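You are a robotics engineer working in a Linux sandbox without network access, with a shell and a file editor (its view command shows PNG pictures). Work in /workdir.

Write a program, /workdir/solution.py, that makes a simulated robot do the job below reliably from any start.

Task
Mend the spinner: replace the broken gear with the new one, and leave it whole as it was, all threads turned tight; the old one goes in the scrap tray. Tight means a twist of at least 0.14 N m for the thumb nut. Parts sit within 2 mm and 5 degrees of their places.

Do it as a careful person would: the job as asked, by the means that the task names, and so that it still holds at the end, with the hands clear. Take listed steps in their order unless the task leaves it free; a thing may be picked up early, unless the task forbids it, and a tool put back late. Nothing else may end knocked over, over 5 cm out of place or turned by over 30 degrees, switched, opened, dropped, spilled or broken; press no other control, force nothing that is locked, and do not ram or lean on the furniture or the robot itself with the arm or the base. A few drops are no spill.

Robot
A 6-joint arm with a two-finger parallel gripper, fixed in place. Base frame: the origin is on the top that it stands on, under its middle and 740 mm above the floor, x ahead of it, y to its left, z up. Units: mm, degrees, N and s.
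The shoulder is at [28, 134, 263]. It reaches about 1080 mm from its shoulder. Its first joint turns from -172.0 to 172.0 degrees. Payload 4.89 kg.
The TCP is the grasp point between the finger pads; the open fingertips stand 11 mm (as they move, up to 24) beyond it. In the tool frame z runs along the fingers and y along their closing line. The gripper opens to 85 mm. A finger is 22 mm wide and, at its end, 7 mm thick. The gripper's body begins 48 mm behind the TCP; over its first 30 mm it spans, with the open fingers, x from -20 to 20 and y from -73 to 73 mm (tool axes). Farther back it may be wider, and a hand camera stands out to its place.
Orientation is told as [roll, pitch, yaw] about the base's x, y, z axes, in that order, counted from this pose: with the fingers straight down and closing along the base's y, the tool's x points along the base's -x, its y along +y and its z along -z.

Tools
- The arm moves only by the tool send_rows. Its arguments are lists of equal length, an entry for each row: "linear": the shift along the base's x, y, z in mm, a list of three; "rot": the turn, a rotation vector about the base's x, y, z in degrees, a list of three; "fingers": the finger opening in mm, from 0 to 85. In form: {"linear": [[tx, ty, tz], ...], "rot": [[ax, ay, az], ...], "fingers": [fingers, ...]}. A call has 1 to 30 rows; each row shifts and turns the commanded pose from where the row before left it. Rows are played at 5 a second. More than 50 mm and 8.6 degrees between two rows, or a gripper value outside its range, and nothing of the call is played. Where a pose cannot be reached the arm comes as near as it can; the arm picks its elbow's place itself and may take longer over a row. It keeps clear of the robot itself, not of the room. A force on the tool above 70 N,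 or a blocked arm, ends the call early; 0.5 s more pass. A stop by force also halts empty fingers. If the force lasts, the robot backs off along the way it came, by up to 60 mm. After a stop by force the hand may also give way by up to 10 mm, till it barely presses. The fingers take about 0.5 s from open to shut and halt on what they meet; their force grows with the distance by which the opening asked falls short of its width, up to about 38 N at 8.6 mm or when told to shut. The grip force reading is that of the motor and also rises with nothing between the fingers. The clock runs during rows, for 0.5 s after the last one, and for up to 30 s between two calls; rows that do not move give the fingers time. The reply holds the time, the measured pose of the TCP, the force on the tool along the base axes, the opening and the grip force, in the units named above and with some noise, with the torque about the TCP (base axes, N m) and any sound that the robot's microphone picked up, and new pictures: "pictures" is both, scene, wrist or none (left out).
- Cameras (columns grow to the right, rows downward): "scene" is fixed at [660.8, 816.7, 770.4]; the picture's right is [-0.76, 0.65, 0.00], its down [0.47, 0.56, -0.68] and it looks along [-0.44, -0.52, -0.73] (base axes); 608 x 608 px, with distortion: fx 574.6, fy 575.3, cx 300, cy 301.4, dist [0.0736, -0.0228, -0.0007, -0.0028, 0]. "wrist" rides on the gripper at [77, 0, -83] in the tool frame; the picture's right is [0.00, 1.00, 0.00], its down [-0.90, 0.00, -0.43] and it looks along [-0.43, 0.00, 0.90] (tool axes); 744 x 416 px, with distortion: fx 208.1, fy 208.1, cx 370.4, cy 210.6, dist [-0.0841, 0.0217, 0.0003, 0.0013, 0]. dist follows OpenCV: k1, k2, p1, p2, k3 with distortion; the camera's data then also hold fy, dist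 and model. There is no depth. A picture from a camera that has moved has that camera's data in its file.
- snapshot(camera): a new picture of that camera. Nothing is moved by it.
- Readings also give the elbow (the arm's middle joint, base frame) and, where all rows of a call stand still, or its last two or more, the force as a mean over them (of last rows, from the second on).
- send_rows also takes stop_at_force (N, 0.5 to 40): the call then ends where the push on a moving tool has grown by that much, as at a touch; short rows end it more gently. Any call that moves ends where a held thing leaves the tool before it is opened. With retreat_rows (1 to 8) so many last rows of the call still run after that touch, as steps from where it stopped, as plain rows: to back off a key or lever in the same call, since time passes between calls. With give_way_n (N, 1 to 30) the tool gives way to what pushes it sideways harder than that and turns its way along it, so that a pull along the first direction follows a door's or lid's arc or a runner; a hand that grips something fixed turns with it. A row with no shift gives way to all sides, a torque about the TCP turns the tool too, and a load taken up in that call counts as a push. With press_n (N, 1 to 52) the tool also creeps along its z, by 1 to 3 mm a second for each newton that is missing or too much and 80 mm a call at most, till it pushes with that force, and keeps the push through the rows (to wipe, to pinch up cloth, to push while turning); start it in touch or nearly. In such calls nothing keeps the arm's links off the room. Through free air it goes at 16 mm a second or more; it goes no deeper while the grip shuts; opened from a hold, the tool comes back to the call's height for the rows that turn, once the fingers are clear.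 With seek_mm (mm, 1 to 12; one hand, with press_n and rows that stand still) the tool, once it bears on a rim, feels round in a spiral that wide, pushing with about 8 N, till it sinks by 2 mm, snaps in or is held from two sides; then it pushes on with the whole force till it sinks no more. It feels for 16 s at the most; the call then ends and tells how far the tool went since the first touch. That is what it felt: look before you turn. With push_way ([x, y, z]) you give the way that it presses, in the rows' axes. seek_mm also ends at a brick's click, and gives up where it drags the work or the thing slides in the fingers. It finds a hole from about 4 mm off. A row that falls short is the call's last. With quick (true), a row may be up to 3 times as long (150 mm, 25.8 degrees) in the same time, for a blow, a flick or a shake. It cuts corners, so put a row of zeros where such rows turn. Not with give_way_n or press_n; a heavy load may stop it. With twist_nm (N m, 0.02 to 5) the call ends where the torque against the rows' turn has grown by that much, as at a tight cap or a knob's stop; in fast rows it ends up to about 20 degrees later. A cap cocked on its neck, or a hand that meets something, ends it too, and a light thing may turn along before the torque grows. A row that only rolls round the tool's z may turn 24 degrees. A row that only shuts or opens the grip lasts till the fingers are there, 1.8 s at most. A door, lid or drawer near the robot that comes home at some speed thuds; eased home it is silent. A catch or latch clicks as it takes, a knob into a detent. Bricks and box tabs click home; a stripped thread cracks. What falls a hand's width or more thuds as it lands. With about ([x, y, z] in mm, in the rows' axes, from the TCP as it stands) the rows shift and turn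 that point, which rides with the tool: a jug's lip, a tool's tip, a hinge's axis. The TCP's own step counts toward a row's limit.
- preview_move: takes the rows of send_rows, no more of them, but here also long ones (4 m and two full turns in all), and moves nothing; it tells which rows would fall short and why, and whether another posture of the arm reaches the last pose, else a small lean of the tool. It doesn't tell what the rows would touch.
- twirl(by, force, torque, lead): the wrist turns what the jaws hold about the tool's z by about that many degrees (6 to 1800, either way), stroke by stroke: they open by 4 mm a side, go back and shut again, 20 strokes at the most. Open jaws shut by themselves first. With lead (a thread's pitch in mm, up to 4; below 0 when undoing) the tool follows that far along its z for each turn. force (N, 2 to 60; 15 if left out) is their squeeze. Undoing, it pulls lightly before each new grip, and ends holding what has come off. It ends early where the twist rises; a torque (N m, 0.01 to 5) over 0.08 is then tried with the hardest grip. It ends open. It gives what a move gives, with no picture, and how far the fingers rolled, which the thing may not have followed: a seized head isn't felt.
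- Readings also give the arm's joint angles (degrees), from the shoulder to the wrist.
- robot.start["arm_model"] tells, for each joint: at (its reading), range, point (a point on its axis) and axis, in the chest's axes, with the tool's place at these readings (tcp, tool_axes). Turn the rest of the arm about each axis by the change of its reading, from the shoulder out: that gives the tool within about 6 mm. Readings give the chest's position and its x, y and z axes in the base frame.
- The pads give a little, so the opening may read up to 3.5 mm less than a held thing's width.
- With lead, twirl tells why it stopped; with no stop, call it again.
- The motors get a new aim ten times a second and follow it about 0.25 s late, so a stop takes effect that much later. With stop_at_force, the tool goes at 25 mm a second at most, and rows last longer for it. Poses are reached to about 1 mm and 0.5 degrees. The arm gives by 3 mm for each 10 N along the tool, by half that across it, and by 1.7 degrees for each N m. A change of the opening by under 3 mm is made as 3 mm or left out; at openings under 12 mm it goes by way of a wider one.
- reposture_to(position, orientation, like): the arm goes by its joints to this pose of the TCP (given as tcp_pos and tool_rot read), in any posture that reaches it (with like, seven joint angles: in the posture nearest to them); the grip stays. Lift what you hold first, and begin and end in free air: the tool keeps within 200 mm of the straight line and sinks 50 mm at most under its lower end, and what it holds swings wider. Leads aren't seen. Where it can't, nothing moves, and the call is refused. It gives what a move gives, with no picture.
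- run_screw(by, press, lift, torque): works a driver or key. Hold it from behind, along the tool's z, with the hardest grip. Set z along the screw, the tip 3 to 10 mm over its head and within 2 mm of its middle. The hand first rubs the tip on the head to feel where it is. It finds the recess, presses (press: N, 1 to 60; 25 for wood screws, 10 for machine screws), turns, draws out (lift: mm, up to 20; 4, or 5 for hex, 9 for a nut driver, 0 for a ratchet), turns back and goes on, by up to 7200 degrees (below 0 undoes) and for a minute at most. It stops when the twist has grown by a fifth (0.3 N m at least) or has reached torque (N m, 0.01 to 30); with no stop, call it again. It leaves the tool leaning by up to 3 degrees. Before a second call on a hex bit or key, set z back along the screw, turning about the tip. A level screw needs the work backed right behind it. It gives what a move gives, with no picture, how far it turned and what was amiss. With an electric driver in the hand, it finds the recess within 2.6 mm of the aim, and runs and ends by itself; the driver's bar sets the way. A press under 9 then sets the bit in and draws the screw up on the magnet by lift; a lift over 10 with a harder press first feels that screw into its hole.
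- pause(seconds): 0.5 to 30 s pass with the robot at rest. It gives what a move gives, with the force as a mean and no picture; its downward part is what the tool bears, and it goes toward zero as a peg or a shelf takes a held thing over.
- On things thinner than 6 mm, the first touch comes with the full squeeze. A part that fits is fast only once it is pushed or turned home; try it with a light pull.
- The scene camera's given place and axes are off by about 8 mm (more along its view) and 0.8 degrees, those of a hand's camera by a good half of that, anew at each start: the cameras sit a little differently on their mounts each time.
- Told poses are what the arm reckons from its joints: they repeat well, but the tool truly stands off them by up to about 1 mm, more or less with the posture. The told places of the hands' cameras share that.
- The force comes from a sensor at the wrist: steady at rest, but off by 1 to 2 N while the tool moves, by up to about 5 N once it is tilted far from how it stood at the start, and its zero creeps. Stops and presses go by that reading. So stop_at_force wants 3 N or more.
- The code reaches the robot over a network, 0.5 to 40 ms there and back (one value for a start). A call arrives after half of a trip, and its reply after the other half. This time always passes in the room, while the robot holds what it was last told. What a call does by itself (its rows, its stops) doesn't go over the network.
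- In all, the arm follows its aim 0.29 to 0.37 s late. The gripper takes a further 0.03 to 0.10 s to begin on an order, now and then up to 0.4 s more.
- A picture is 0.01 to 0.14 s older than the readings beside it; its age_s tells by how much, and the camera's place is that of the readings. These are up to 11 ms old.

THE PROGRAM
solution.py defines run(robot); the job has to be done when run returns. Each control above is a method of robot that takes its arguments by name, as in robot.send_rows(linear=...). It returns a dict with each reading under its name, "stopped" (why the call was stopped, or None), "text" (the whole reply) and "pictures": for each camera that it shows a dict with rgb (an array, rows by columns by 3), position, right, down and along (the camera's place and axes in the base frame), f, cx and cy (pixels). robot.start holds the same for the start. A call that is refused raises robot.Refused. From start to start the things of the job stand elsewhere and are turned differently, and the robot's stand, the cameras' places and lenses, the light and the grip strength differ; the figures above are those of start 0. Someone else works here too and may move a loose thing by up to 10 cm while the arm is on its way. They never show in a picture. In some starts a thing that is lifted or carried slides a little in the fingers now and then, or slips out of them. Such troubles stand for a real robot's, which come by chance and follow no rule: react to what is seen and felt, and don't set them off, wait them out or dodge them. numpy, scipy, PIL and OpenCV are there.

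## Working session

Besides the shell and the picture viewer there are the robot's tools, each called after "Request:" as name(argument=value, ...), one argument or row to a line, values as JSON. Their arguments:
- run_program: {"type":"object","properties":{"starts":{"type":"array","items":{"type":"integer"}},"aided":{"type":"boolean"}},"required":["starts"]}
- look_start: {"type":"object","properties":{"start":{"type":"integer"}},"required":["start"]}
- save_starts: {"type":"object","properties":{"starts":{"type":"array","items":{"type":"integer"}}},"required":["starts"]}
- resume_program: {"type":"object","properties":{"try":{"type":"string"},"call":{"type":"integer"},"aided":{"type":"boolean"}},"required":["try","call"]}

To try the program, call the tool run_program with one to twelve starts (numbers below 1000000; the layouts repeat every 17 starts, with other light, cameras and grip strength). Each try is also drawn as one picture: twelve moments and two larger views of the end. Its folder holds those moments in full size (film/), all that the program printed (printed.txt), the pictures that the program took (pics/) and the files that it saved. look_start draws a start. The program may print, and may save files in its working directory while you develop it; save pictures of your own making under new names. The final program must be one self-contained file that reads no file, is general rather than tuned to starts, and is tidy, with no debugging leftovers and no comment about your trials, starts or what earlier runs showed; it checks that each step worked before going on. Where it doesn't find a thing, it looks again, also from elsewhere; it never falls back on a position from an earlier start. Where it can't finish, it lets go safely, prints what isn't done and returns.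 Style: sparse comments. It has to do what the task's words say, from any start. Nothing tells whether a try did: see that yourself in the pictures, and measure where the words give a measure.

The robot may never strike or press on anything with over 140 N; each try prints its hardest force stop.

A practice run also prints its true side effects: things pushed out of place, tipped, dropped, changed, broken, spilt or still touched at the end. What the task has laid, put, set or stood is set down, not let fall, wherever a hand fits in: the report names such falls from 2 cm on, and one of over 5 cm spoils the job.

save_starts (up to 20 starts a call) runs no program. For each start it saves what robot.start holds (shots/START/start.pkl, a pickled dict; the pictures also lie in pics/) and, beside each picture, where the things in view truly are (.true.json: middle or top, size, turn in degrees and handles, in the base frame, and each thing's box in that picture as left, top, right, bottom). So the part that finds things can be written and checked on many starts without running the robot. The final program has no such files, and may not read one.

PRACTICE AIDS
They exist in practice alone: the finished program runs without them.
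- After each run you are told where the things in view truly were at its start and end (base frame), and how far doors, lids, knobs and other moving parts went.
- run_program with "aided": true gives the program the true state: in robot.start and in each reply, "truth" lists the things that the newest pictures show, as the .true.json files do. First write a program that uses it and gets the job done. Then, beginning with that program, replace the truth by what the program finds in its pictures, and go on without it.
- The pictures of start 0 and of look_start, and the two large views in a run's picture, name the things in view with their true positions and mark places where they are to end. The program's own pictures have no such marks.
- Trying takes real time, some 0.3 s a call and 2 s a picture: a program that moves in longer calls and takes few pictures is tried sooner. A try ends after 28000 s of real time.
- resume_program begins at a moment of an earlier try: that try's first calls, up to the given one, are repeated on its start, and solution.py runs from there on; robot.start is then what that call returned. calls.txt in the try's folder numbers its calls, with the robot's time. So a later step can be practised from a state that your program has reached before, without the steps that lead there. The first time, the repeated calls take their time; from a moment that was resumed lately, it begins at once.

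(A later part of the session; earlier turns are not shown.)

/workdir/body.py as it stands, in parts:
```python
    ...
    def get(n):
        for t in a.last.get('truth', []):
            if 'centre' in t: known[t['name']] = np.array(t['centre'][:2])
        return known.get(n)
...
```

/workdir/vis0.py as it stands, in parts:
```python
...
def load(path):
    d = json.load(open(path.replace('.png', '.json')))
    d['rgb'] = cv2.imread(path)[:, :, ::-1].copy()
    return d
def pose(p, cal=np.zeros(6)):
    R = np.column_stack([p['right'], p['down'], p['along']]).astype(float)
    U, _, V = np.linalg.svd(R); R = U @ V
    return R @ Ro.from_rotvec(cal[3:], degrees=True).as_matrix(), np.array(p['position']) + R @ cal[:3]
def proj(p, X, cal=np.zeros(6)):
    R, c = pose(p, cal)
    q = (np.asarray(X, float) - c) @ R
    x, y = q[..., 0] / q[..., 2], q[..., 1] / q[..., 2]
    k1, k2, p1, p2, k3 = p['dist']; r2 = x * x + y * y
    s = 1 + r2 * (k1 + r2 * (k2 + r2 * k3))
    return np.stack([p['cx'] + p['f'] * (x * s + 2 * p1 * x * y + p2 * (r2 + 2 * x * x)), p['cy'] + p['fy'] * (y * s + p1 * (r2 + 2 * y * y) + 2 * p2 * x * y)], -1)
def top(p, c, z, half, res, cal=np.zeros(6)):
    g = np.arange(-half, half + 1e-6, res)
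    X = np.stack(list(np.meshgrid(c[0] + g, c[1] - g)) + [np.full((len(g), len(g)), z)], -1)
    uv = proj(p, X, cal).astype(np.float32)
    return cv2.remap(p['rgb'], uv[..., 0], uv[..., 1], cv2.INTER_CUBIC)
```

View /workdir/pics/m_scene.png

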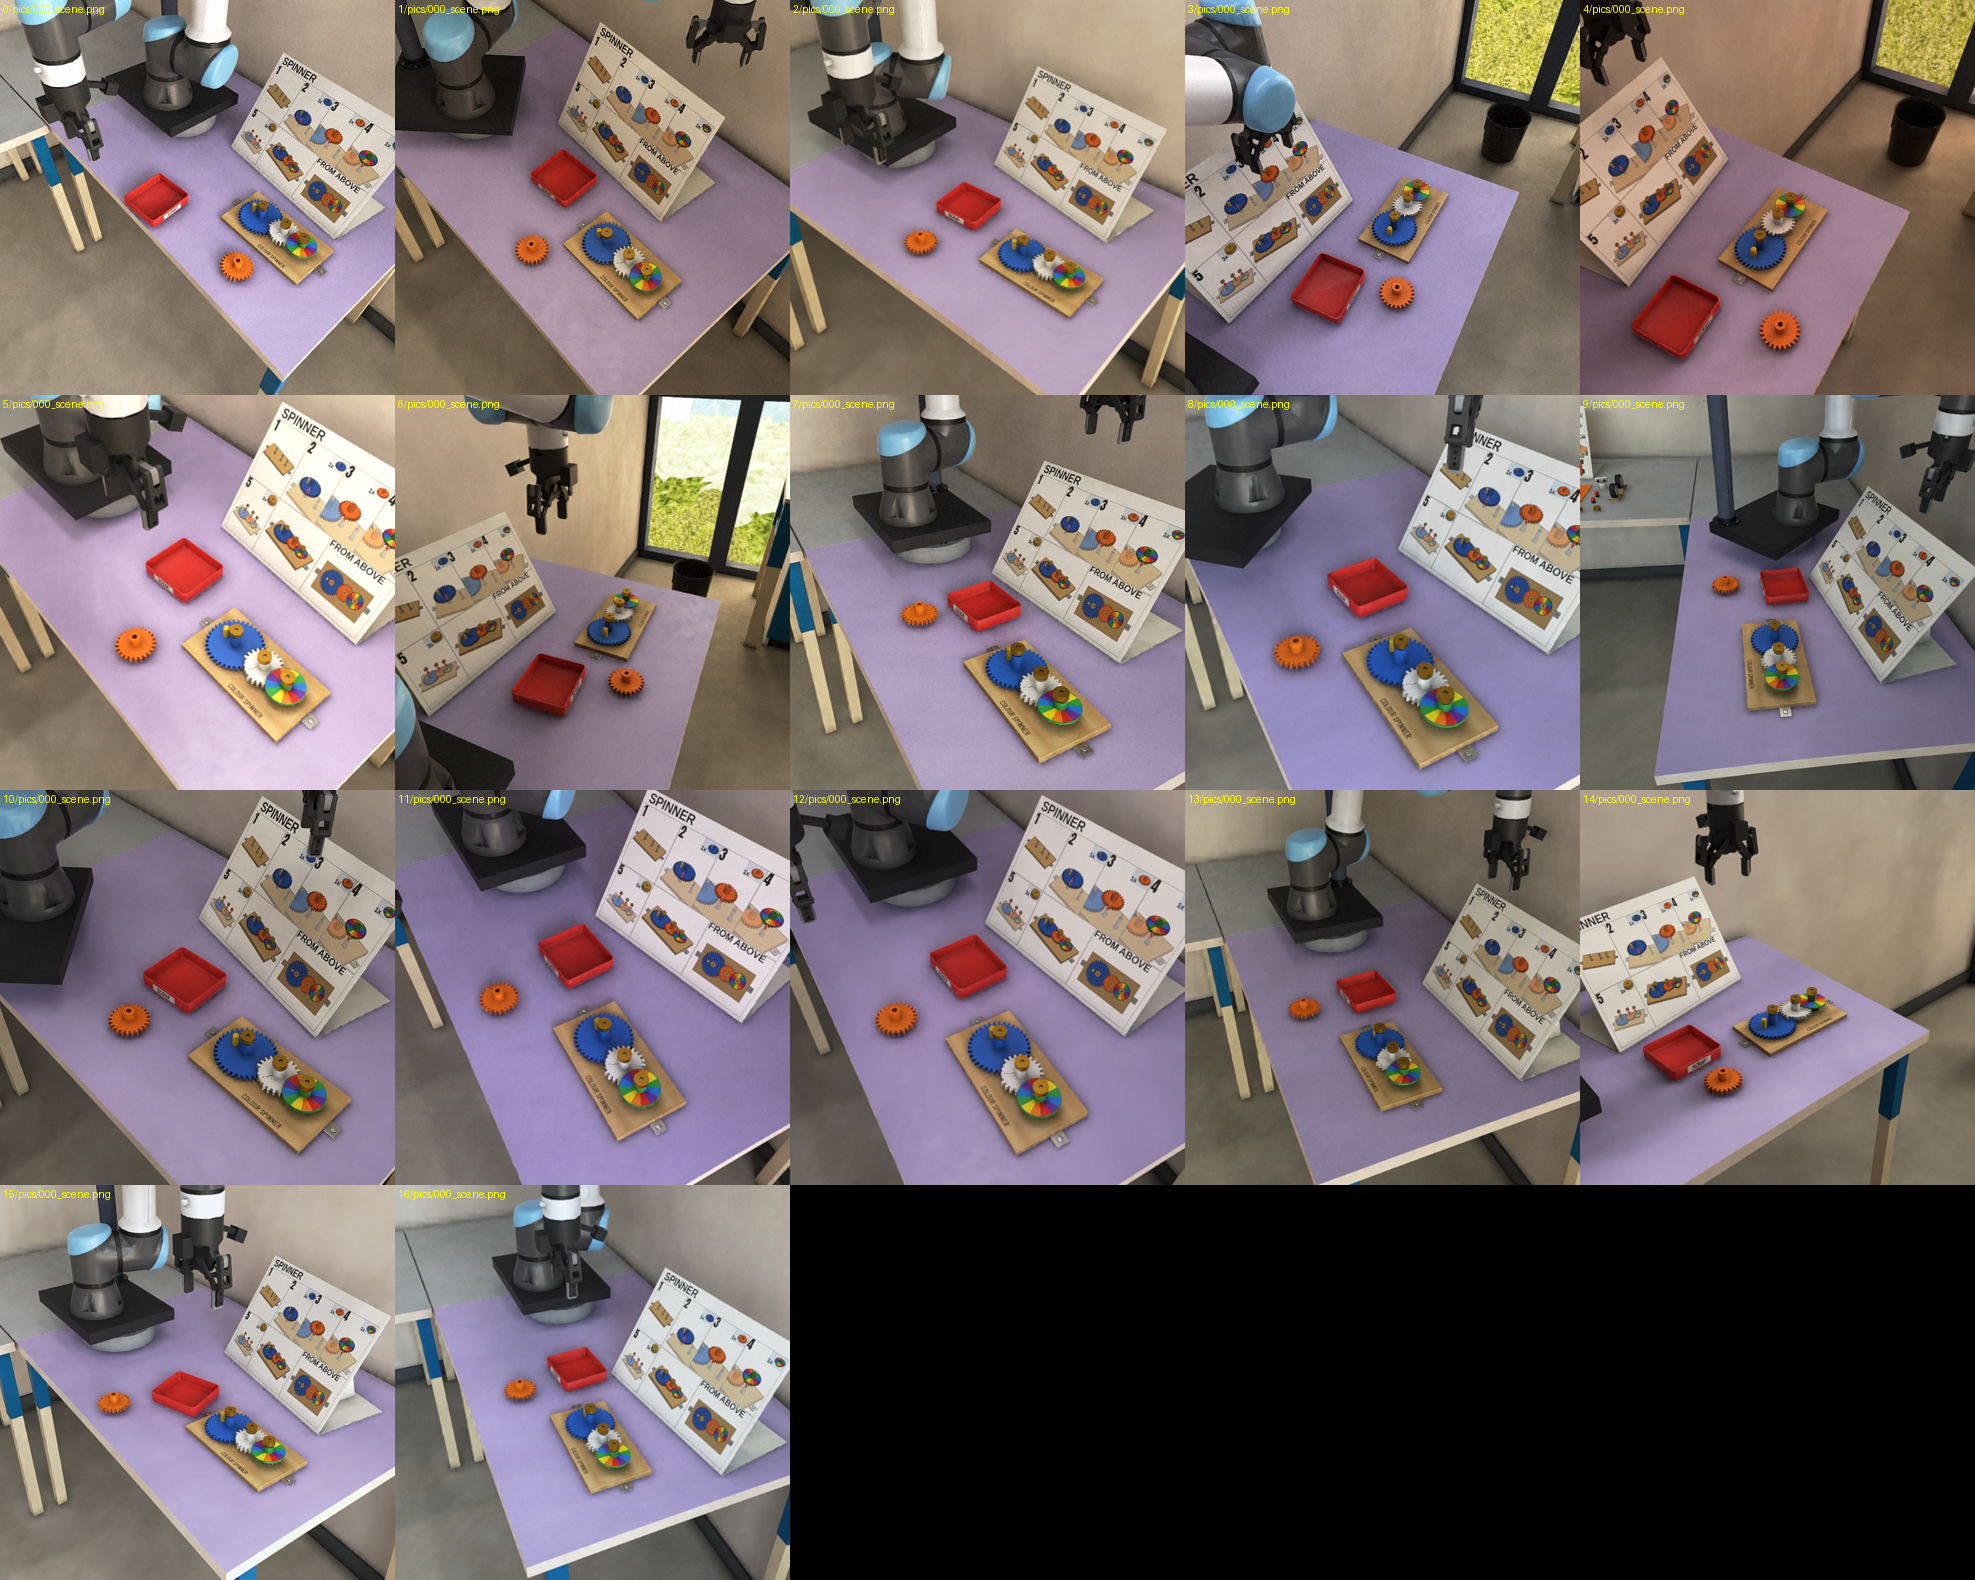

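```bash
cd /workdir; python3 - <<'E'
import pickle, numpy as np, cv2
ims=[]
for s in (1,5):
    L=pickle.load(open(f'runs/009_start{s}/log.pkl','rb'))
    row=[L[i][1]['pictures']['wrist']['rgb'] for i in (2,3,4,5,6,8)]
    ims+= [np.hstack(row[:2]),np.hstack(row[2:4]),np.hstack(row[4:])]
cv2.imwrite('pics/m_w.png',np.vstack(ims[:3])[:,:,::-1])
print({k:(v if k!='rgb' else v.shape) for k,v in L[3][1]['pictures']['wrist'].items()})
print(L[3][1]['text'])
E
```

```text
{'position': array([ 79.4, 603.3, 207.6]), 'right': array([-1.e+00, -3.e-04, -8.e-04]), 'down': array([-7.000e-04,  9.006e-01,  4.347e-01]), 'along': array([ 6.000e-04,  4.347e-01, -9.006e-01]), 'f': 208.1, 'cx': 370.4, 'cy': 210.6, 'fy': 208.1, 'dist': array([-0.0841,  0.0217,  0.0003,  0.0013,  0.    ]), 'model': 'radial', 'age_s': 0.032, 'rgb': (416, 744, 3)}
clock: 8.4
tcp_pos: [80.2, 680.3, 125.5]
tool_rot: [0.0, -0.3, 90.0]
force: [0.2, 0.1, 0.4]
mean force: [0.33, 0.09, 0.22]
wrist_torque: [-0.01, 0.03, 0.01]
gripper_width: 85.3
gripper_force: 0.1
joint angles: [76.9, 36.6, 0.0, 90.6, 127.5, 89.9, -13.0]
elbow: [110.0, 249.0, 604.0]
joints allow a turn about the tool's z of: [180.0, -160.0]
chest position: [0.2, -0.0, 262.9]
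chest axes: [[1.0, 0.0, 0.0], [0.0, 1.0, 0.0], [0.0, 0.0, 1.0]]
```

View /workdir/pics/m_w.png

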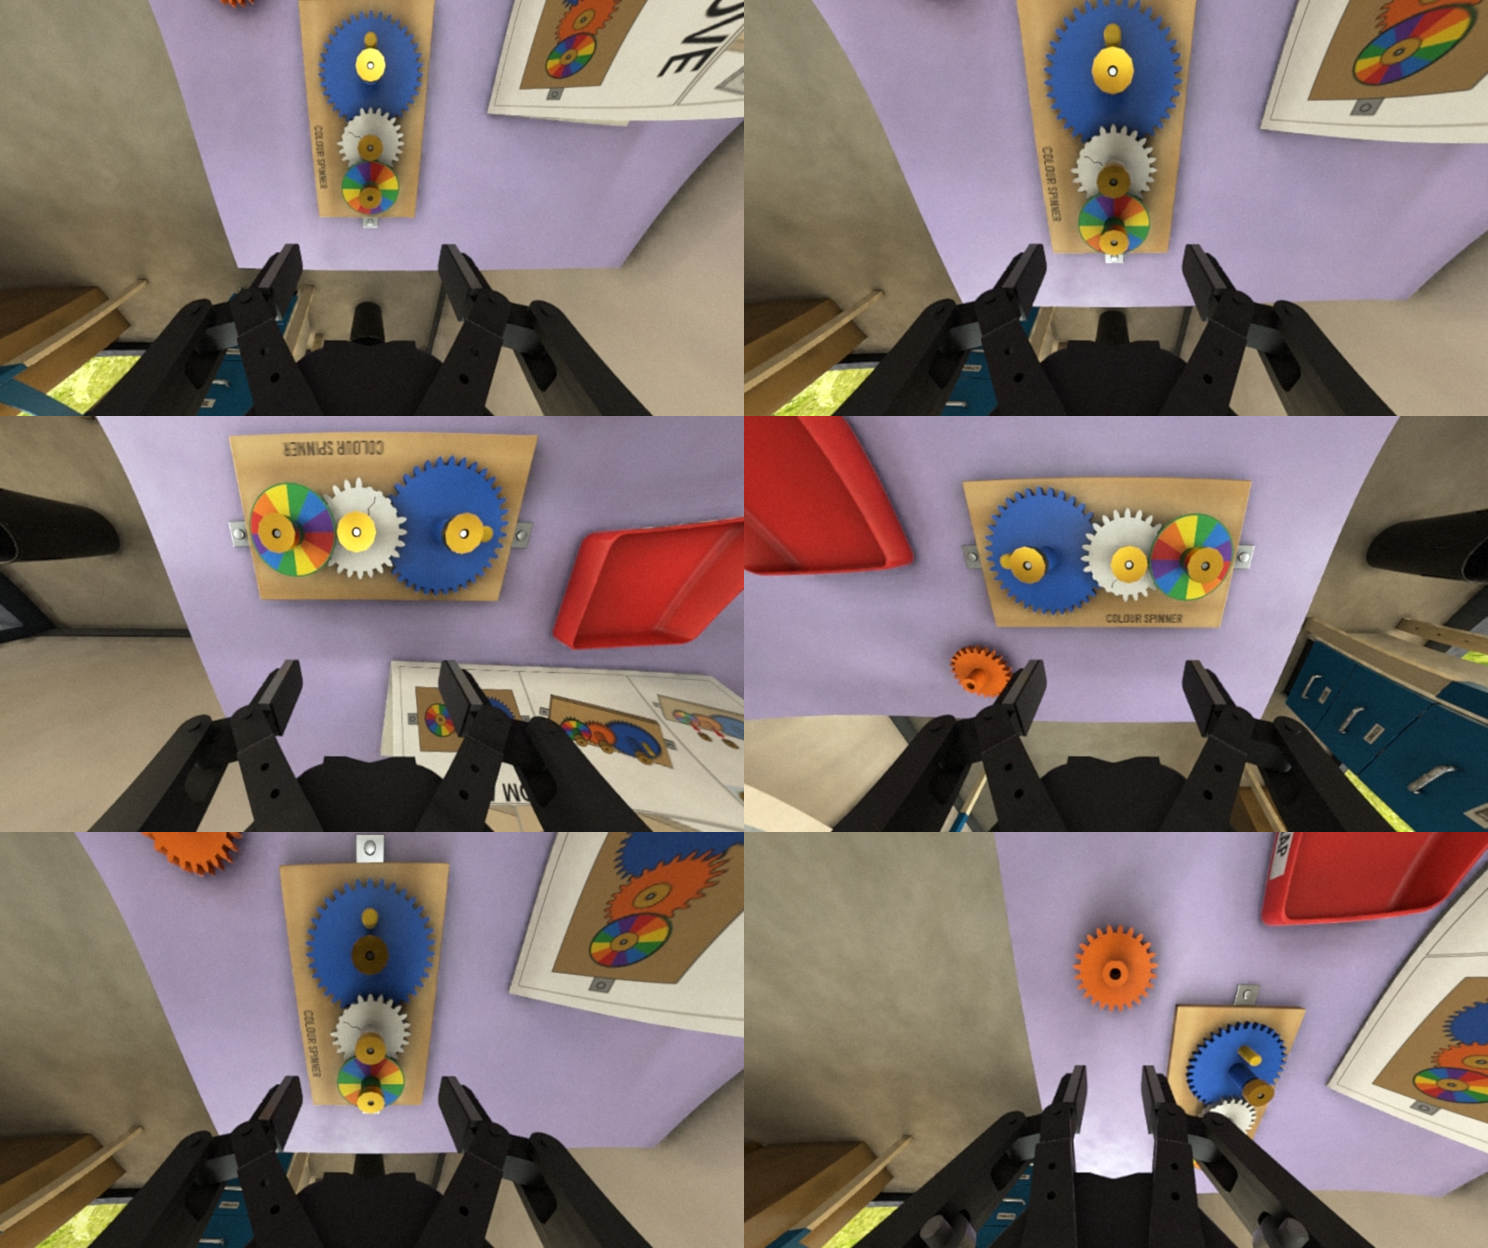

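```bash
cd /workdir; python3 - <<'E'
import pickle, numpy as np, cv2
from vis0 import *
rows=[]
for s in (1,4,5,9,10,14):
    L=pickle.load(open(f'runs/009_start{s}/log.pkl','rb'))
    tr={t['name']:t for t in L[3][1]['truth'] if 'centre' in t}
    m=np.array(tr['broken gear']['centre']); w=np.array(tr['colour wheel']['centre'])
    row=[top(L[i][1]['pictures']['wrist'],(m*0.3+w*0.7),37,62,0.4) for i in (2,3,4,5,6)]
    rows.append(np.hstack(row))
    if s==1: print([ (t['name'],t.get('centre')) for t in L[3][1]['truth']])
cv2.imwrite('pics/m_w.png',np.vstack(rows)[:,:,::-1])
# camera in tool frame
for i in range(1,12):
    r=L[i][1]
    if 'wrist' not in r['pictures']: continue
    p=r['pictures']['wrist']; R,c=pose(p)
    T=Ro.from_euler('xyz',r['tool_rot'],degrees=True).as_matrix()@np.diag([-1,1,-1])
    print(i,T.T@(c-r['tcp_pos']),Ro.from_matrix(T.T@R).as_euler('xyz',degrees=True),r['tool_rot'],p['age_s'])
E
```

```text
[('crank gear', [428.0, 386.0, 33.0]), ('new gear', [452.0, 214.0, 19.0]), ('colour wheel', [518.0, 476.0, 33.0]), ('thumb nut', [428.0, 386.0, 59.0]), ('thumb nut', [479.0, 437.0, 59.0]), ('thumb nut', [518.0, 476.0, 59.0]), ('broken gear', [479.0, 437.0, 33.0]), ('scrap tray', [240.0, 269.0, 15.0]), ('leaflet', [132.0, 445.0, 133.0])]
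1 [ 76.514  -0.332 -82.468] [-25.491  -0.082  90.068] [0.0, -0.2, 90.2] 0.036
2 [ 76.59   -0.144 -82.533] [-25.517  -0.057  90.086] [-0.1, 0.2, 89.7] 0.04
3 [ 76.601  -0.279 -82.301] [-25.535  -0.025  90.076] [0.2, 0.0, 90.1] 0.022
4 [ 77.356  -0.497 -82.534] [-25.475   0.01   90.098] [-0.3, -0.1, -179.9] 0.04
5 [ 76.288   0.355 -82.534] [-25.563  -0.032  90.044] [0.5, 0.2, -0.2] 0.019
6 [ 76.555  -0.32  -82.734] [-25.438   0.018  90.071] [-0.5, -0.1, 90.3] 0.014
7 [ 76.486  -0.578 -82.436] [-25.509   0.015  90.074] [0.2, 0.2, 89.8] 0.041
8 [ 76.071  -0.454 -82.198] [-25.447   0.01   90.036] [-0.2, -0.3, 89.8] 0.024
9 [ 76.749  -0.41  -82.668] [-25.455  -0.069  90.042] [0.2, 0.1, 90.3] 0.016
11 [ 76.643  -0.278 -82.868] [-25.491  -0.072  90.05 ] [0.2, 0.1, 89.8] 0.015
```

View /workdir/pics/m_w.png

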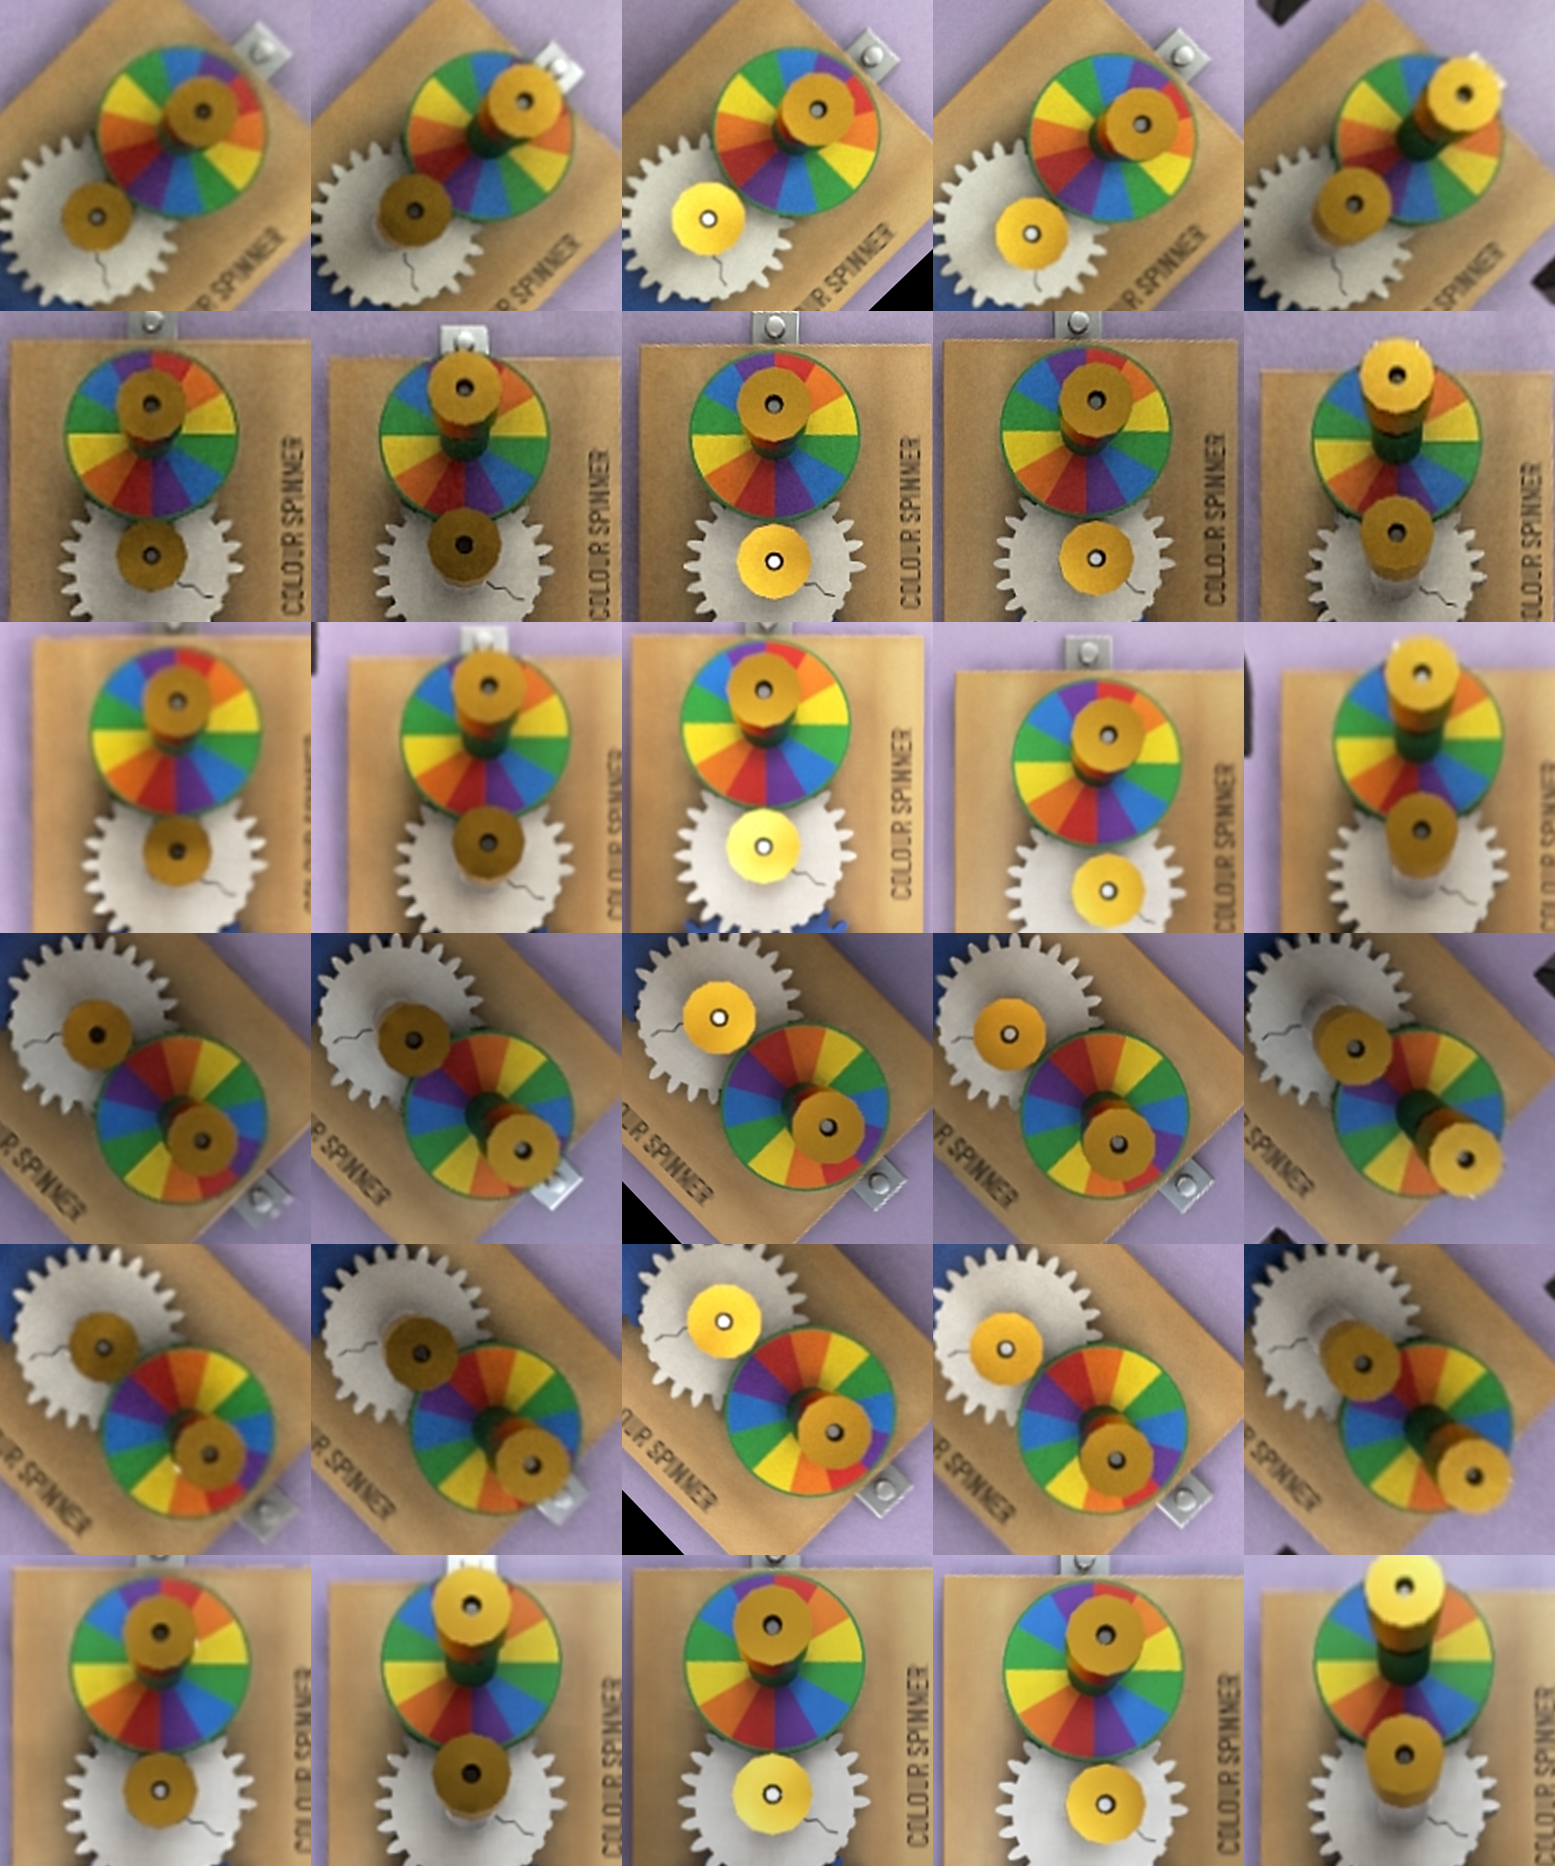

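```bash
cd /workdir; cat > t_col.py <<'E'
import pickle, numpy as np, cv2, json
from vis0 import *
def hsv(c): 
    h=cv2.cvtColor(np.float32(c).reshape(1,-1,3)/255,cv2.COLOR_RGB2HSV)[0]; return h
def samp(p,X):
    uv=proj(p,np.array(X)).astype(np.float32).reshape(1,-1,2)
    return cv2.remap(p['rgb'],uv[...,0],uv[...,1],cv2.INTER_LINEAR)[0].astype(float)
def ring(c,r,z): 
    a=np.linspace(0,6.28,24); return np.c_[c[0]+r*np.cos(a),c[1]+r*np.sin(a),np.full(24,z)]
def f(c):
    h=hsv(np.median(c,0))[0]; return '%3d %.2f %.2f'%(h[0],h[1],h[2])
print('scene: blue | orange | tray | board | table | white')
for i in range(17):
    s=pickle.load(open(f'shots/{i}/start.pkl','rb')); p=s['pictures']['scene']
    T={t['name']:np.array(t['centre']) for t in json.load(open(f'shots/{i}/pics/000_scene.true.json'))['things'] if 'centre' in t}
    u=T['colour wheel']-T['crank gear']; u/=np.linalg.norm(u); v=np.array([-u[1],u[0],0]); m=T['broken gear']
    print(i,f(samp(p,ring(T['crank gear'],35,22))),'|',f(samp(p,ring(T['new gear'],20,16))),'|',f(samp(p,ring(T['scrap tray'],30,4))) if 'scrap tray' in T else '             ','|',f(samp(p,ring(m+55*v+30*u,4,12))),'|',f(samp(p,ring(m-130*v+80*u,10,0))),'|',f(samp(p,ring(m-22*v,3,30))))
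print('wrist')
for i in (1,2,3,4,5,6,8,10,13,14,15):
    L=pickle.load(open(f'runs/009_start{i}/log.pkl','rb'))
    T={}
    for k in range(1,9): T.update({t['name']:np.array(t['centre']) for t in L[k][1].get('truth',[]) if 'centre' in t and (t['name'] not in T)})
    u=T['colour wheel']-T['crank gear']; u/=np.linalg.norm(u); v=np.array([-u[1],u[0],0]); m=T['broken gear']
    W=lambda k:L[k][1]['pictures']['wrist']; p=W(3)
    print(i,f(samp(p,ring(T['crank gear'],35,22))),'|',f(samp(W(8),ring(T['new gear'],20,16))),'|',f(samp(W(7),ring(T['scrap tray'],30,4))) if 'scrap tray' in T else '             ','|',f(samp(p,ring(m+55*v+30*u,4,12))),'|',f(samp(p,ring(m-130*v+30*u,10,0))),'|',f(samp(p,ring(m-22*v,3,30))),'| nut',f(samp(p,ring(m,8,66))),'|',f(samp(W(4),ring(m,8,66))))
E
python3 t_col.py
```

```text
scene: blue | orange | tray | board | table | white
0 217 0.72 0.62 |  23 0.81 0.89 |   1 0.78 0.68 |  70 0.52 0.58 | 270 0.18 0.86 |  50 0.10 0.59
1 217 0.59 0.49 |  22 0.83 0.82 |               |  60 0.75 0.73 | 320 0.13 0.69 |  36 0.21 0.65
2 223 0.33 0.47 |  23 0.83 0.79 |               | 292 0.15 0.65 | 291 0.13 0.73 |  39 0.19 0.72
3 221 0.71 0.58 |  19 0.78 0.77 | 359 0.68 0.61 |  32 0.47 0.59 | 261 0.22 0.76 |  17 0.04 0.75
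4 218 0.58 0.40 |  19 0.84 0.77 |               | 327 0.23 0.48 | 325 0.21 0.64 |  22 0.28 0.50
5 218 0.64 0.83 |  23 0.84 0.94 |   2 0.77 0.90 |  32 0.53 0.85 | 293 0.10 0.91 |  35 0.13 0.85
6 219 0.61 0.43 |  20 0.82 0.75 |   3 0.79 0.49 |  31 0.43 0.55 | 309 0.11 0.66 |  41 0.17 0.73
7 217 0.74 0.59 |  24 0.89 0.83 |   2 0.84 0.67 |  39 0.59 0.67 | 271 0.15 0.75 |  46 0.06 0.81
8 217 0.76 0.56 |  22 0.85 0.70 |   1 0.78 0.54 |  34 0.46 0.53 | 247 0.26 0.78 | 196 0.04 0.77
9 218 0.67 0.48 |  22 0.86 0.69 |   2 0.82 0.56 |  34 0.49 0.52 | 255 0.21 0.64 |  56 0.05 0.70
10 218 0.71 0.50 |  21 0.88 0.69 |   2 0.80 0.61 | 272 0.19 0.54 | 272 0.19 0.69 |  41 0.07 0.52
11 219 0.72 0.60 |  21 0.86 0.75 |               |  32 0.43 0.57 | 258 0.27 0.77 | 300 0.04 0.81
12 222 0.67 0.52 |  21 0.82 0.71 |   1 0.79 0.62 | 269 0.22 0.55 | 267 0.22 0.72 |   9 0.04 0.60
13 215 0.72 0.43 |  22 0.89 0.63 |   2 0.84 0.49 |  43 0.60 0.44 | 264 0.19 0.58 |  45 0.09 0.67
14 219 0.70 0.50 |  21 0.86 0.58 |   2 0.75 0.60 |  36 0.07 0.75 | 268 0.18 0.75 |  23 0.14 0.35
15 219 0.74 0.67 |  24 0.87 0.81 |   1 0.81 0.69 |  60 0.57 0.60 | 259 0.19 0.82 |  59 0.01 0.84
16 219 0.76 0.64 |  23 0.85 0.76 |   1 0.80 0.62 |  35 0.46 0.62 | 252 0.22 0.83 | 192 0.04 0.83
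wrist
1 217 0.63 0.51 |  20 0.84 0.83 |   3 0.65 0.61 |  35 0.51 0.66 | 270 0.15 0.76 |  48 0.13 0.73 | nut  41 0.82 0.41 |  51 0.72 1.00
2 214 0.53 0.47 |  19 0.86 0.81 |   4 0.72 0.75 |  30 0.61 0.67 | 332 0.18 0.78 |  32 0.25 0.86 | nut  34 0.86 0.44 |  44 0.78 1.00
3 219 0.68 0.44 |  20 0.81 0.59 | 359 0.70 0.45 |  32 0.48 0.48 | 257 0.22 0.67 |  27 0.04 0.59 | nut  39 0.81 0.32 |  42 0.74 0.78
4 218 0.63 0.45 |  20 0.84 0.67 |   3 0.68 0.56 |  34 0.51 0.54 | 268 0.17 0.68 |  44 0.13 0.69 | nut  39 0.83 0.36 |  44 0.78 0.95
5 220 0.62 0.68 |  21 0.78 0.86 |   1 0.66 0.70 |  17 0.22 0.61 | 275 0.15 0.85 |  34 0.15 0.71 | nut  38 0.72 0.45 |  52 0.30 0.89
6 216 0.62 0.43 |  20 0.84 0.71 |   2 0.69 0.55 |  34 0.55 0.50 | 285 0.13 0.63 |  40 0.17 0.69 | nut  38 0.84 0.35 |  41 0.78 0.89
8 220 0.72 0.53 |  22 0.81 0.71 |   0 0.69 0.50 | 251 0.19 0.44 | 242 0.25 0.73 |  40 0.61 0.38 | nut  39 0.68 0.38 |  37 0.36 0.59
10 220 0.65 0.53 |  20 0.82 0.65 |   2 0.68 0.58 |  34 0.51 0.60 | 266 0.19 0.71 |  41 0.09 0.65 | nut  38 0.83 0.33 |  46 0.71 0.95
13 218 0.66 0.48 |  20 0.85 0.75 |   3 0.74 0.61 |  32 0.53 0.59 | 275 0.17 0.70 |  39 0.10 0.75 | nut  37 0.83 0.40 |  38 0.82 0.96
14 220 0.65 0.62 |  20 0.80 0.67 | 359 0.62 0.66 |  34 0.47 0.65 | 257 0.19 0.83 |  67 0.02 0.76 | nut  39 0.80 0.41 |  50 0.64 0.90
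15 219 0.61 0.66 |  21 0.83 0.99 |   2 0.77 0.66 |  29 0.52 0.85 | 303 0.14 0.93 |  34 0.08 1.00 | nut  35 0.70 0.54 |  39 0.71 0.92
```

```bash
cd /workdir; cat > v1.py <<'E'
import cv2
import numpy as np
from scipy.ndimage import gaussian_filter1d, map_coordinates
from scipy.optimize import least_squares
from scipy.signal import fftconvolve
from scipy.spatial.transform import Rotation
np.set_printoptions(precision=2, suppress=True, linewidth=200)
DOWN = np.diag([-1.0, 1.0, -1.0])
def tool_axes(rep): return Rotation.from_euler('xyz', rep['tool_rot'], degrees=True).as_matrix() @ DOWN
def unit(a):
    a = np.radians(a); return np.stack([np.cos(a), np.sin(a)], -1)
def at(xy, z):
    xy = np.asarray(xy, float)
    return np.concatenate([xy, np.broadcast_to(z, xy.shape[:-1])[..., None]], -1)
MOUNT=np.array([76.6,0,-82.6])
class View:
    def __init__(s, pic, rep=None, cal=np.zeros(6), mode=0):
        s.pic, s.rep, s.mode = pic, rep, mode
        s.rgb = np.float32(pic['rgb']) / 255
        s.aim(cal)
    def aim(s, cal):
        p = s.pic
        R = np.column_stack([p['right'], p['down'], p['along']]); U, _, V = np.linalg.svd(R); R = U @ V
        c = np.array(p['position'], float)
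        if s.mode: c = np.array(s.rep['tcp_pos']) + tool_axes(s.rep) @ MOUNT
        s.axes = R @ Rotation.from_rotvec(cal[3:], degrees=True).as_matrix(); s.place = c + R @ cal[:3]
        return s
    def pixels(s, pts):
        p = s.pic
        q = (pts - s.place) @ s.axes
        d = np.maximum(q[..., 2], 1e-3)
        x, y = q[..., 0] / d, q[..., 1] / d
        k1, k2, p1, p2, k3 = p['dist']; r2 = x * x + y * y
        g = 1 + r2 * (k1 + r2 * (k2 + r2 * k3))
        return np.stack([p['cx'] + p['f'] * (x * g + 2 * p1 * x * y + p2 * (r2 + 2 * x * x)), p['cy'] + p['fy'] * (y * g + p1 * (r2 + 2 * y * y) + 2 * p2 * x * y)], -1)
    def colours(s, pts):
        uv = np.float32(np.clip(s.pixels(pts), -9, 9999))
        return cv2.remap(s.rgb, uv[..., 0], uv[..., 1], cv2.INTER_LINEAR)
    def top(s, centre, z, half, step):
        g = np.arange(-half, half + step / 2, step)
        xy = np.stack(np.meshgrid(g, g), -1) + centre
        return s.colours(at(xy, z)), xy
def ring_mean(img, step, r0, r1, turns=0):
    g = np.arange(-int(r1 / step), int(r1 / step) + 1) * step
    w = g[None] + 1j * g[:, None]
    k = (abs(w) >= r0) & (abs(w) <= r1)
    k = k / k.sum() * (np.exp(1j * turns * np.angle(w)) if turns else 1)
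    return fftconvolve(img, k, 'same')
def peak(score, xy):
    i = np.unravel_index(np.argmax(score), score.shape); return xy[i], score[i]
def hsv(img): return np.moveaxis(cv2.cvtColor(img, cv2.COLOR_RGB2HSV), -1, 0)
def tint(img, lo, hi, sat):
    h, s, v = hsv(img); return np.float32(((h - lo) % 360 < hi - lo) & (s > sat) & (v > 0.1))
def nut_hole(view, near, z, reach):
    img, xy = view.top(near, z, reach + 16, 0.4)
    brass = tint(img, 26, 66, 0.5)
    score = ring_mean(brass, .4, 5, 12) - 0.5 * ring_mean(brass, .4, 0, 2.5) - 0.3*ring_mean(brass,.4,14.5,16)
    score[np.linalg.norm(xy - near, axis=-1) > reach] = -1
    c, sc = peak(score, xy)
    for _ in range(3):
        img, xy = view.top(c, z, 8, 0.2)
        gold = img[..., 0] - img[..., 2]
        r = np.linalg.norm(xy - c, axis=-1)
        level = np.median(gold[(r > 5) & (r < 8)])
        w = np.clip((0.8 - gold / level) / 0.4, 0, 1) * (r < 5.5)
        if w.sum() < 50: return c, 0, 0
        c = (xy * w[..., None]).sum((0, 1)) / w.sum()
    return c, sc, np.sqrt(w.sum() * .04 / np.pi)
E
cat > t_cal.py <<'E'
from v1 import *
import pickle
for s in (1,2,3,4,5,6,8,9,10,13,14,15):
    L=pickle.load(open(f'runs/009_start{s}/log.pkl','rb'))
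    T={t['name']:np.array(t['centre'][:2]) for t in L[3][1]['truth'] if 'centre' in t}
    P=np.array([T['crank gear'],T['broken gear'],T['colour wheel']])
    for mode in (0,1):
        V=[View(L[i][1]['pictures']['wrist'],L[i][1],mode=mode) for i in (2,3,4,5,6)]
        obs=[];info=[]
        for k,v in enumerate(V):
            for j in range(3):
                c,sc,r=nut_hole(v,P[j],66,16)
                info.append((sc,r))
                if sc>0.5: obs.append((k,j,v.pixels(at(c,66))))
        def res(x):
            for v in V: v.aim(x[:6])
            return np.concatenate([V[k].pixels(at(x[6+2*j:8+2*j],66))-uv for k,j,uv in obs]+[x[:3]/30,x[3:6]/3])
        f=least_squares(res,np.r_[np.zeros(6),P.ravel()],loss='soft_l1',f_scale=.3)
        Q=f.x[6:].reshape(3,2); r=f.fun[:-6]
        print(s,mode,len(obs),'cal',f.x[:6],'d',(Q-P).ravel(),np.linalg.norm(np.diff(Q,axis=0),axis=1),'rms %.2f max %.2f'%(r.std(),abs(r).max()), np.min(info,0),np.max(info,0))
E
python3 t_cal.py
```

```text
1 0 13 cal [ 1.08  1.58 -8.53  0.01 -0.36  0.19] d [-0.41 -1.05  0.11 -1.11 -0.05 -1.76] [72.46 54.58] rms 0.16 max 0.62 [0. 0.] [0.94 3.05]
1 1 13 cal [ 0.46  1.83 -8.45  0.15 -0.   -0.16] d [ 0.28 -0.58  0.27 -0.32 -0.32 -0.76] [72.3  54.43] rms 0.15 max 0.39 [0. 0.] [0.92 3.04]
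2 0 13 cal [-0.77  2.93 -0.87 -0.76  0.03  0.33] d [ 0.    0.82 -0.33  0.4  -0.54  0.11] [72.58 54.71] rms 0.11 max 0.22 [0. 0.] [0.97 3.11]
2 1 13 cal [-1.09  2.87 -1.23 -0.67  0.02  0.59] d [ 0.29  0.17  0.24 -0.11  0.22 -0.27] [72.72 54.84] rms 0.09 max 0.25 [0. 0.] [0.96 3.11]
3 0 15 cal [ 2.39  1.07  5.16  0.1   0.08 -0.12] d [ 0.31  0.27  0.07 -0.2  -0.11 -0.66] [72.53 54.54] rms 0.18 max 0.44 [0.64 3.08] [0.98 3.43]
3 1 15 cal [ 2.77  0.67  4.69 -0.04 -0.12  0.14] d [-0.26  0.15 -0.09 -0.25  0.04 -0.65] [72.6 54.6] rms 0.09 max 0.25 [0.65 3.08] [0.99 3.42]
4 0 14 cal [ 0.99  1.14 -6.65 -0.44 -0.52 -0.13] d [-0.58 -0.19 -0.49 -0.32 -0.42 -0.4 ] [72.87 54.91] rms 0.15 max 0.29 [0. 0.] [0.98 3.2 ]
4 1 14 cal [ 0.19  1.17 -5.9  -0.29 -0.34  0.15] d [-0.4   0.49 -0.06  0.03  0.2  -0.42] [72.54 54.55] rms 0.13 max 0.44 [0. 0.] [0.98 3.21]
5 0 14 cal [ 6.82 -0.84 -8.55  0.09  0.34  0.18] d [-0.36  0.94 -0.27  0.45 -0.11 -0.01] [72.51 54.53] rms 0.13 max 0.54 [0.2  2.78] [0.92 3.06]
5 1 14 cal [ 7.21 -0.88 -8.9   0.13  0.17  0.11] d [ 0.37  0.49  0.42  0.11  0.57 -0.26] [72.63 54.62] rms 0.17 max 0.49 [0.2  2.78] [0.91 3.05]
6 0 14 cal [-2.42  0.65 -1.35 -0.4   0.31 -0.33] d [-0.13  0.68 -0.15  0.22 -0.15 -0.28] [72.54 54.51] rms 0.11 max 0.33 [0. 0.] [0.97 3.28]
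6 1 14 cal [-2.61 -0.2  -1.22 -0.57  0.4  -0.39] d [-0.15  0.35 -0.28 -0.34 -0.38 -0.99] [72.31 54.34] rms 0.17 max 0.49 [0. 0.] [0.98 3.27]
8 0 15 cal [ 7.88  1.24 -5.95 -0.31  0.26  0.36] d [-1.23 -0.71 -1.   -0.96 -1.4  -0.51] [72.46 54.55] rms 0.15 max 0.46 [0.66 2.99] [0.96 3.18]
8 1 15 cal [ 7.94  1.25 -5.83 -0.25  0.23  0.43] d [-0.52 -0.26 -0.41 -0.52 -0.92 -0.07] [72.39 54.47] rms 0.12 max 0.28 [0.65 2.99] [0.95 3.18]
9 0 15 cal [ 0.23  0.27 -8.35  0.02  0.17 -0.17] d [-0.27 -0.4  -0.28 -0.37 -0.86  0.31] [72.1  54.26] rms 0.17 max 0.71 [0.54 2.85] [0.92 3.24]
9 1 14 cal [-0.06 -0.04 -9.5  -0.1   0.39 -0.48] d [-0.07 -0.18  0.59 -0.16  0.56  0.5 ] [72.58 54.67] rms 0.19 max 0.80 [0. 0.] [0.91 3.23]
10 0 14 cal [-0.1  -2.08 -7.67  0.16  0.15 -0.09] d [ 0.01  0.61  0.06  0.54 -0.52  1.15] [72.22 54.31] rms 0.12 max 0.33 [0. 0.] [0.96 3.05]
10 1 15 cal [-0.92 -1.98 -8.72  0.16  0.44 -0.31] d [-0.56 -0.04  0.05 -0.12 -0.11  0.47] [72.62 54.61] rms 0.12 max 0.27 [0.53 2.73] [0.95 3.05]
13 0 14 cal [-0.49 -0.15  2.24 -0.02  0.78 -0.2 ] d [ 0.46  0.1   0.1  -0.44 -0.19 -1.03] [72.46 54.41] rms 0.16 max 0.45 [0.49 3.06] [1.   4.87]
13 1 14 cal [-0.36 -0.2   1.2  -0.01  0.73 -0.21] d [ 0.02 -0.33 -0.31 -0.46 -0.59 -0.69] [72.86 54.77] rms 0.13 max 0.29 [0.49 3.06] [1.   4.87]
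14 0 14 cal [ 1.7  -3.92  2.14 -0.38 -0.1   0.17] d [-0.01  0.78  0.22  0.49  0.45  0.24] [72.71 54.75] rms 0.11 max 0.30 [0.42 2.97] [0.99 3.36]
14 1 14 cal [ 1.16 -4.07  2.08 -0.33  0.19 -0.06] d [-0.12  0.43 -0.31  0.16 -0.42 -0.09] [72.73 54.75] rms 0.13 max 0.29 [0.42 2.97] [1.   3.36]
15 0 14 cal [-3.67  7.89 -2.2  -0.06 -0.19 -0.39] d [-0.02  0.57 -0.01  0.32  0.05  0.03] [72.75 54.71] rms 0.11 max 0.23 [0. 0.] [0.92 3.08]
15 1 14 cal [-3.56  5.93 -2.76 -0.01 -0.21 -0.58] d [0.67 0.25 0.46 0.2  0.37 0.1 ] [72.95 54.9 ] rms 0.11 max 0.33 [0. 0.] [0.92 3.1 ]
```

```bash
cd /workdir; cat >> v1.py <<'E'
def calib(L, P, idx=(2,3,4,5,6)):
    V=[View(L[i][1]['pictures']['wrist'],L[i][1],mode=1) for i in idx]
    x=np.r_[np.zeros(6),np.ravel(P)]
    for reach in (16,4):
        obs=[]
        for k,v in enumerate(V):
            for j in range(3):
                c,sc,r=nut_hole(v,x[6+2*j:8+2*j],66,reach)
                if sc>0.4 and 2.5<r<3.8: obs.append((k,j,v.pixels(at(c,66))))
        def res(x):
            for v in V: v.aim(x[:6])
            return np.concatenate([V[k].pixels(at(x[6+2*j:8+2*j],66))-uv for k,j,uv in obs]+[x[:3]/30,x[3:6]/3])
        f=least_squares(res,x,loss='soft_l1',f_scale=.3); x=f.x; res(x)
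    return x[:6],x[6:].reshape(3,2),V,len(obs),f.fun[:-6].std()
E
cat > t_geo.py <<'E'
from v1 import *
import pickle
rows=[];C={}
for s in (1,2,3,4,5,6,8,9,10,13,14,15):
    L=pickle.load(open(f'runs/009_start{s}/log.pkl','rb'))
    T={t['name']:np.array(t['centre'][:2]) for t in L[3][1]['truth'] if 'centre' in t}
    cal,Q,V,n,rms=calib(L,[T['crank gear'],T['broken gear'],T['colour wheel']]); C[s]=(cal,Q)
    print(s,n,rms,cal,(Q-[T['crank gear'],T['broken gear'],T['colour wheel']]).ravel())
    if s in (3,14):
        g=[t for t in L[8][1]['truth'] if t['name']=='new gear'][0]; print(g)
        W=lambda k:View(L[k][1]['pictures']['wrist'],L[k][1],cal,1)
        row=[]
        for v,c,z in ((W(8),g['centre'][:2],16),(W(9),g['centre'][:2],16),(W(11),g['centre'][:2],16),(V[2],Q[2],37)):
            im,_=v.top(np.array(c),z,46,0.2); im=np.uint8(im*255).copy()
            for r in (10,20,30,40): cv2.circle(im,(230,230),r*5,(255,255,255),1)
            row.append(im)
        rows.append(np.hstack(row))
pickle.dump(C,open('cal009.pkl','wb'))
cv2.imwrite('pics/m_w.png',np.vstack(rows)[:,:,::-1])
E
python3 t_geo.py
```

```text
1 15 0.14791161096212924 [ 0.33  1.83 -8.56  0.13  0.04 -0.15] [ 0.26 -0.6   0.29 -0.31 -0.27 -0.74]
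2 15 0.0957960998510572 [-1.15  2.78 -1.22 -0.7   0.05  0.6 ] [ 0.28  0.2   0.23 -0.11  0.24 -0.33]
3 15 0.08807172115943192 [ 2.77  0.67  4.7  -0.04 -0.12  0.14] [-0.26  0.15 -0.09 -0.25  0.05 -0.66]
{'name': 'new gear', 'centre': [267.0, 421.0, 19.0], 'size': [78.0, 78.0, 38.0], 'yaw': -50.0, 'tilt': 0, 'foot_top_z': [0.0, 38.0]}
4 15 0.125091825567513 [ 0.13  1.09 -5.86 -0.32 -0.32  0.15] [-0.39  0.52 -0.07  0.03  0.19 -0.46]
5 14 0.16616814276698882 [ 7.22 -0.88 -8.9   0.13  0.17  0.11] [ 0.37  0.49  0.42  0.12  0.57 -0.26]
6 15 0.1695658047506273 [-2.73 -0.23 -1.21 -0.58  0.44 -0.38] [-0.14  0.36 -0.29 -0.34 -0.38 -1.01]
8 15 0.11553581100082559 [ 7.94  1.25 -5.83 -0.26  0.23  0.43] [-0.52 -0.26 -0.41 -0.52 -0.91 -0.07]
9 15 0.1695994028817077 [-0.23 -0.09 -9.47 -0.11  0.45 -0.47] [-0.06 -0.2   0.6  -0.15  0.54  0.51]
10 15 0.11614140448498321 [-0.92 -1.98 -8.72  0.16  0.44 -0.31] [-0.56 -0.04  0.05 -0.12 -0.11  0.47]
13 15 0.13495168419992257 [-0.47 -0.31  1.25 -0.05  0.77 -0.2 ] [ 0.02 -0.29 -0.32 -0.46 -0.58 -0.76]
14 15 0.12611234796267706 [ 1.29 -4.11  2.09 -0.35  0.14 -0.08] [-0.14  0.43 -0.31  0.16 -0.41 -0.09]
{'name': 'new gear', 'centre': [163.0, 374.0, 19.0], 'size': [78.0, 78.0, 38.0], 'yaw': -70.0, 'tilt': 0, 'foot_top_z': [0.0, 38.0]}
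15 15 0.12061391965447325 [-3.67  5.8  -2.69 -0.05 -0.17 -0.57] [0.67 0.29 0.45 0.2  0.37 0.03]
```

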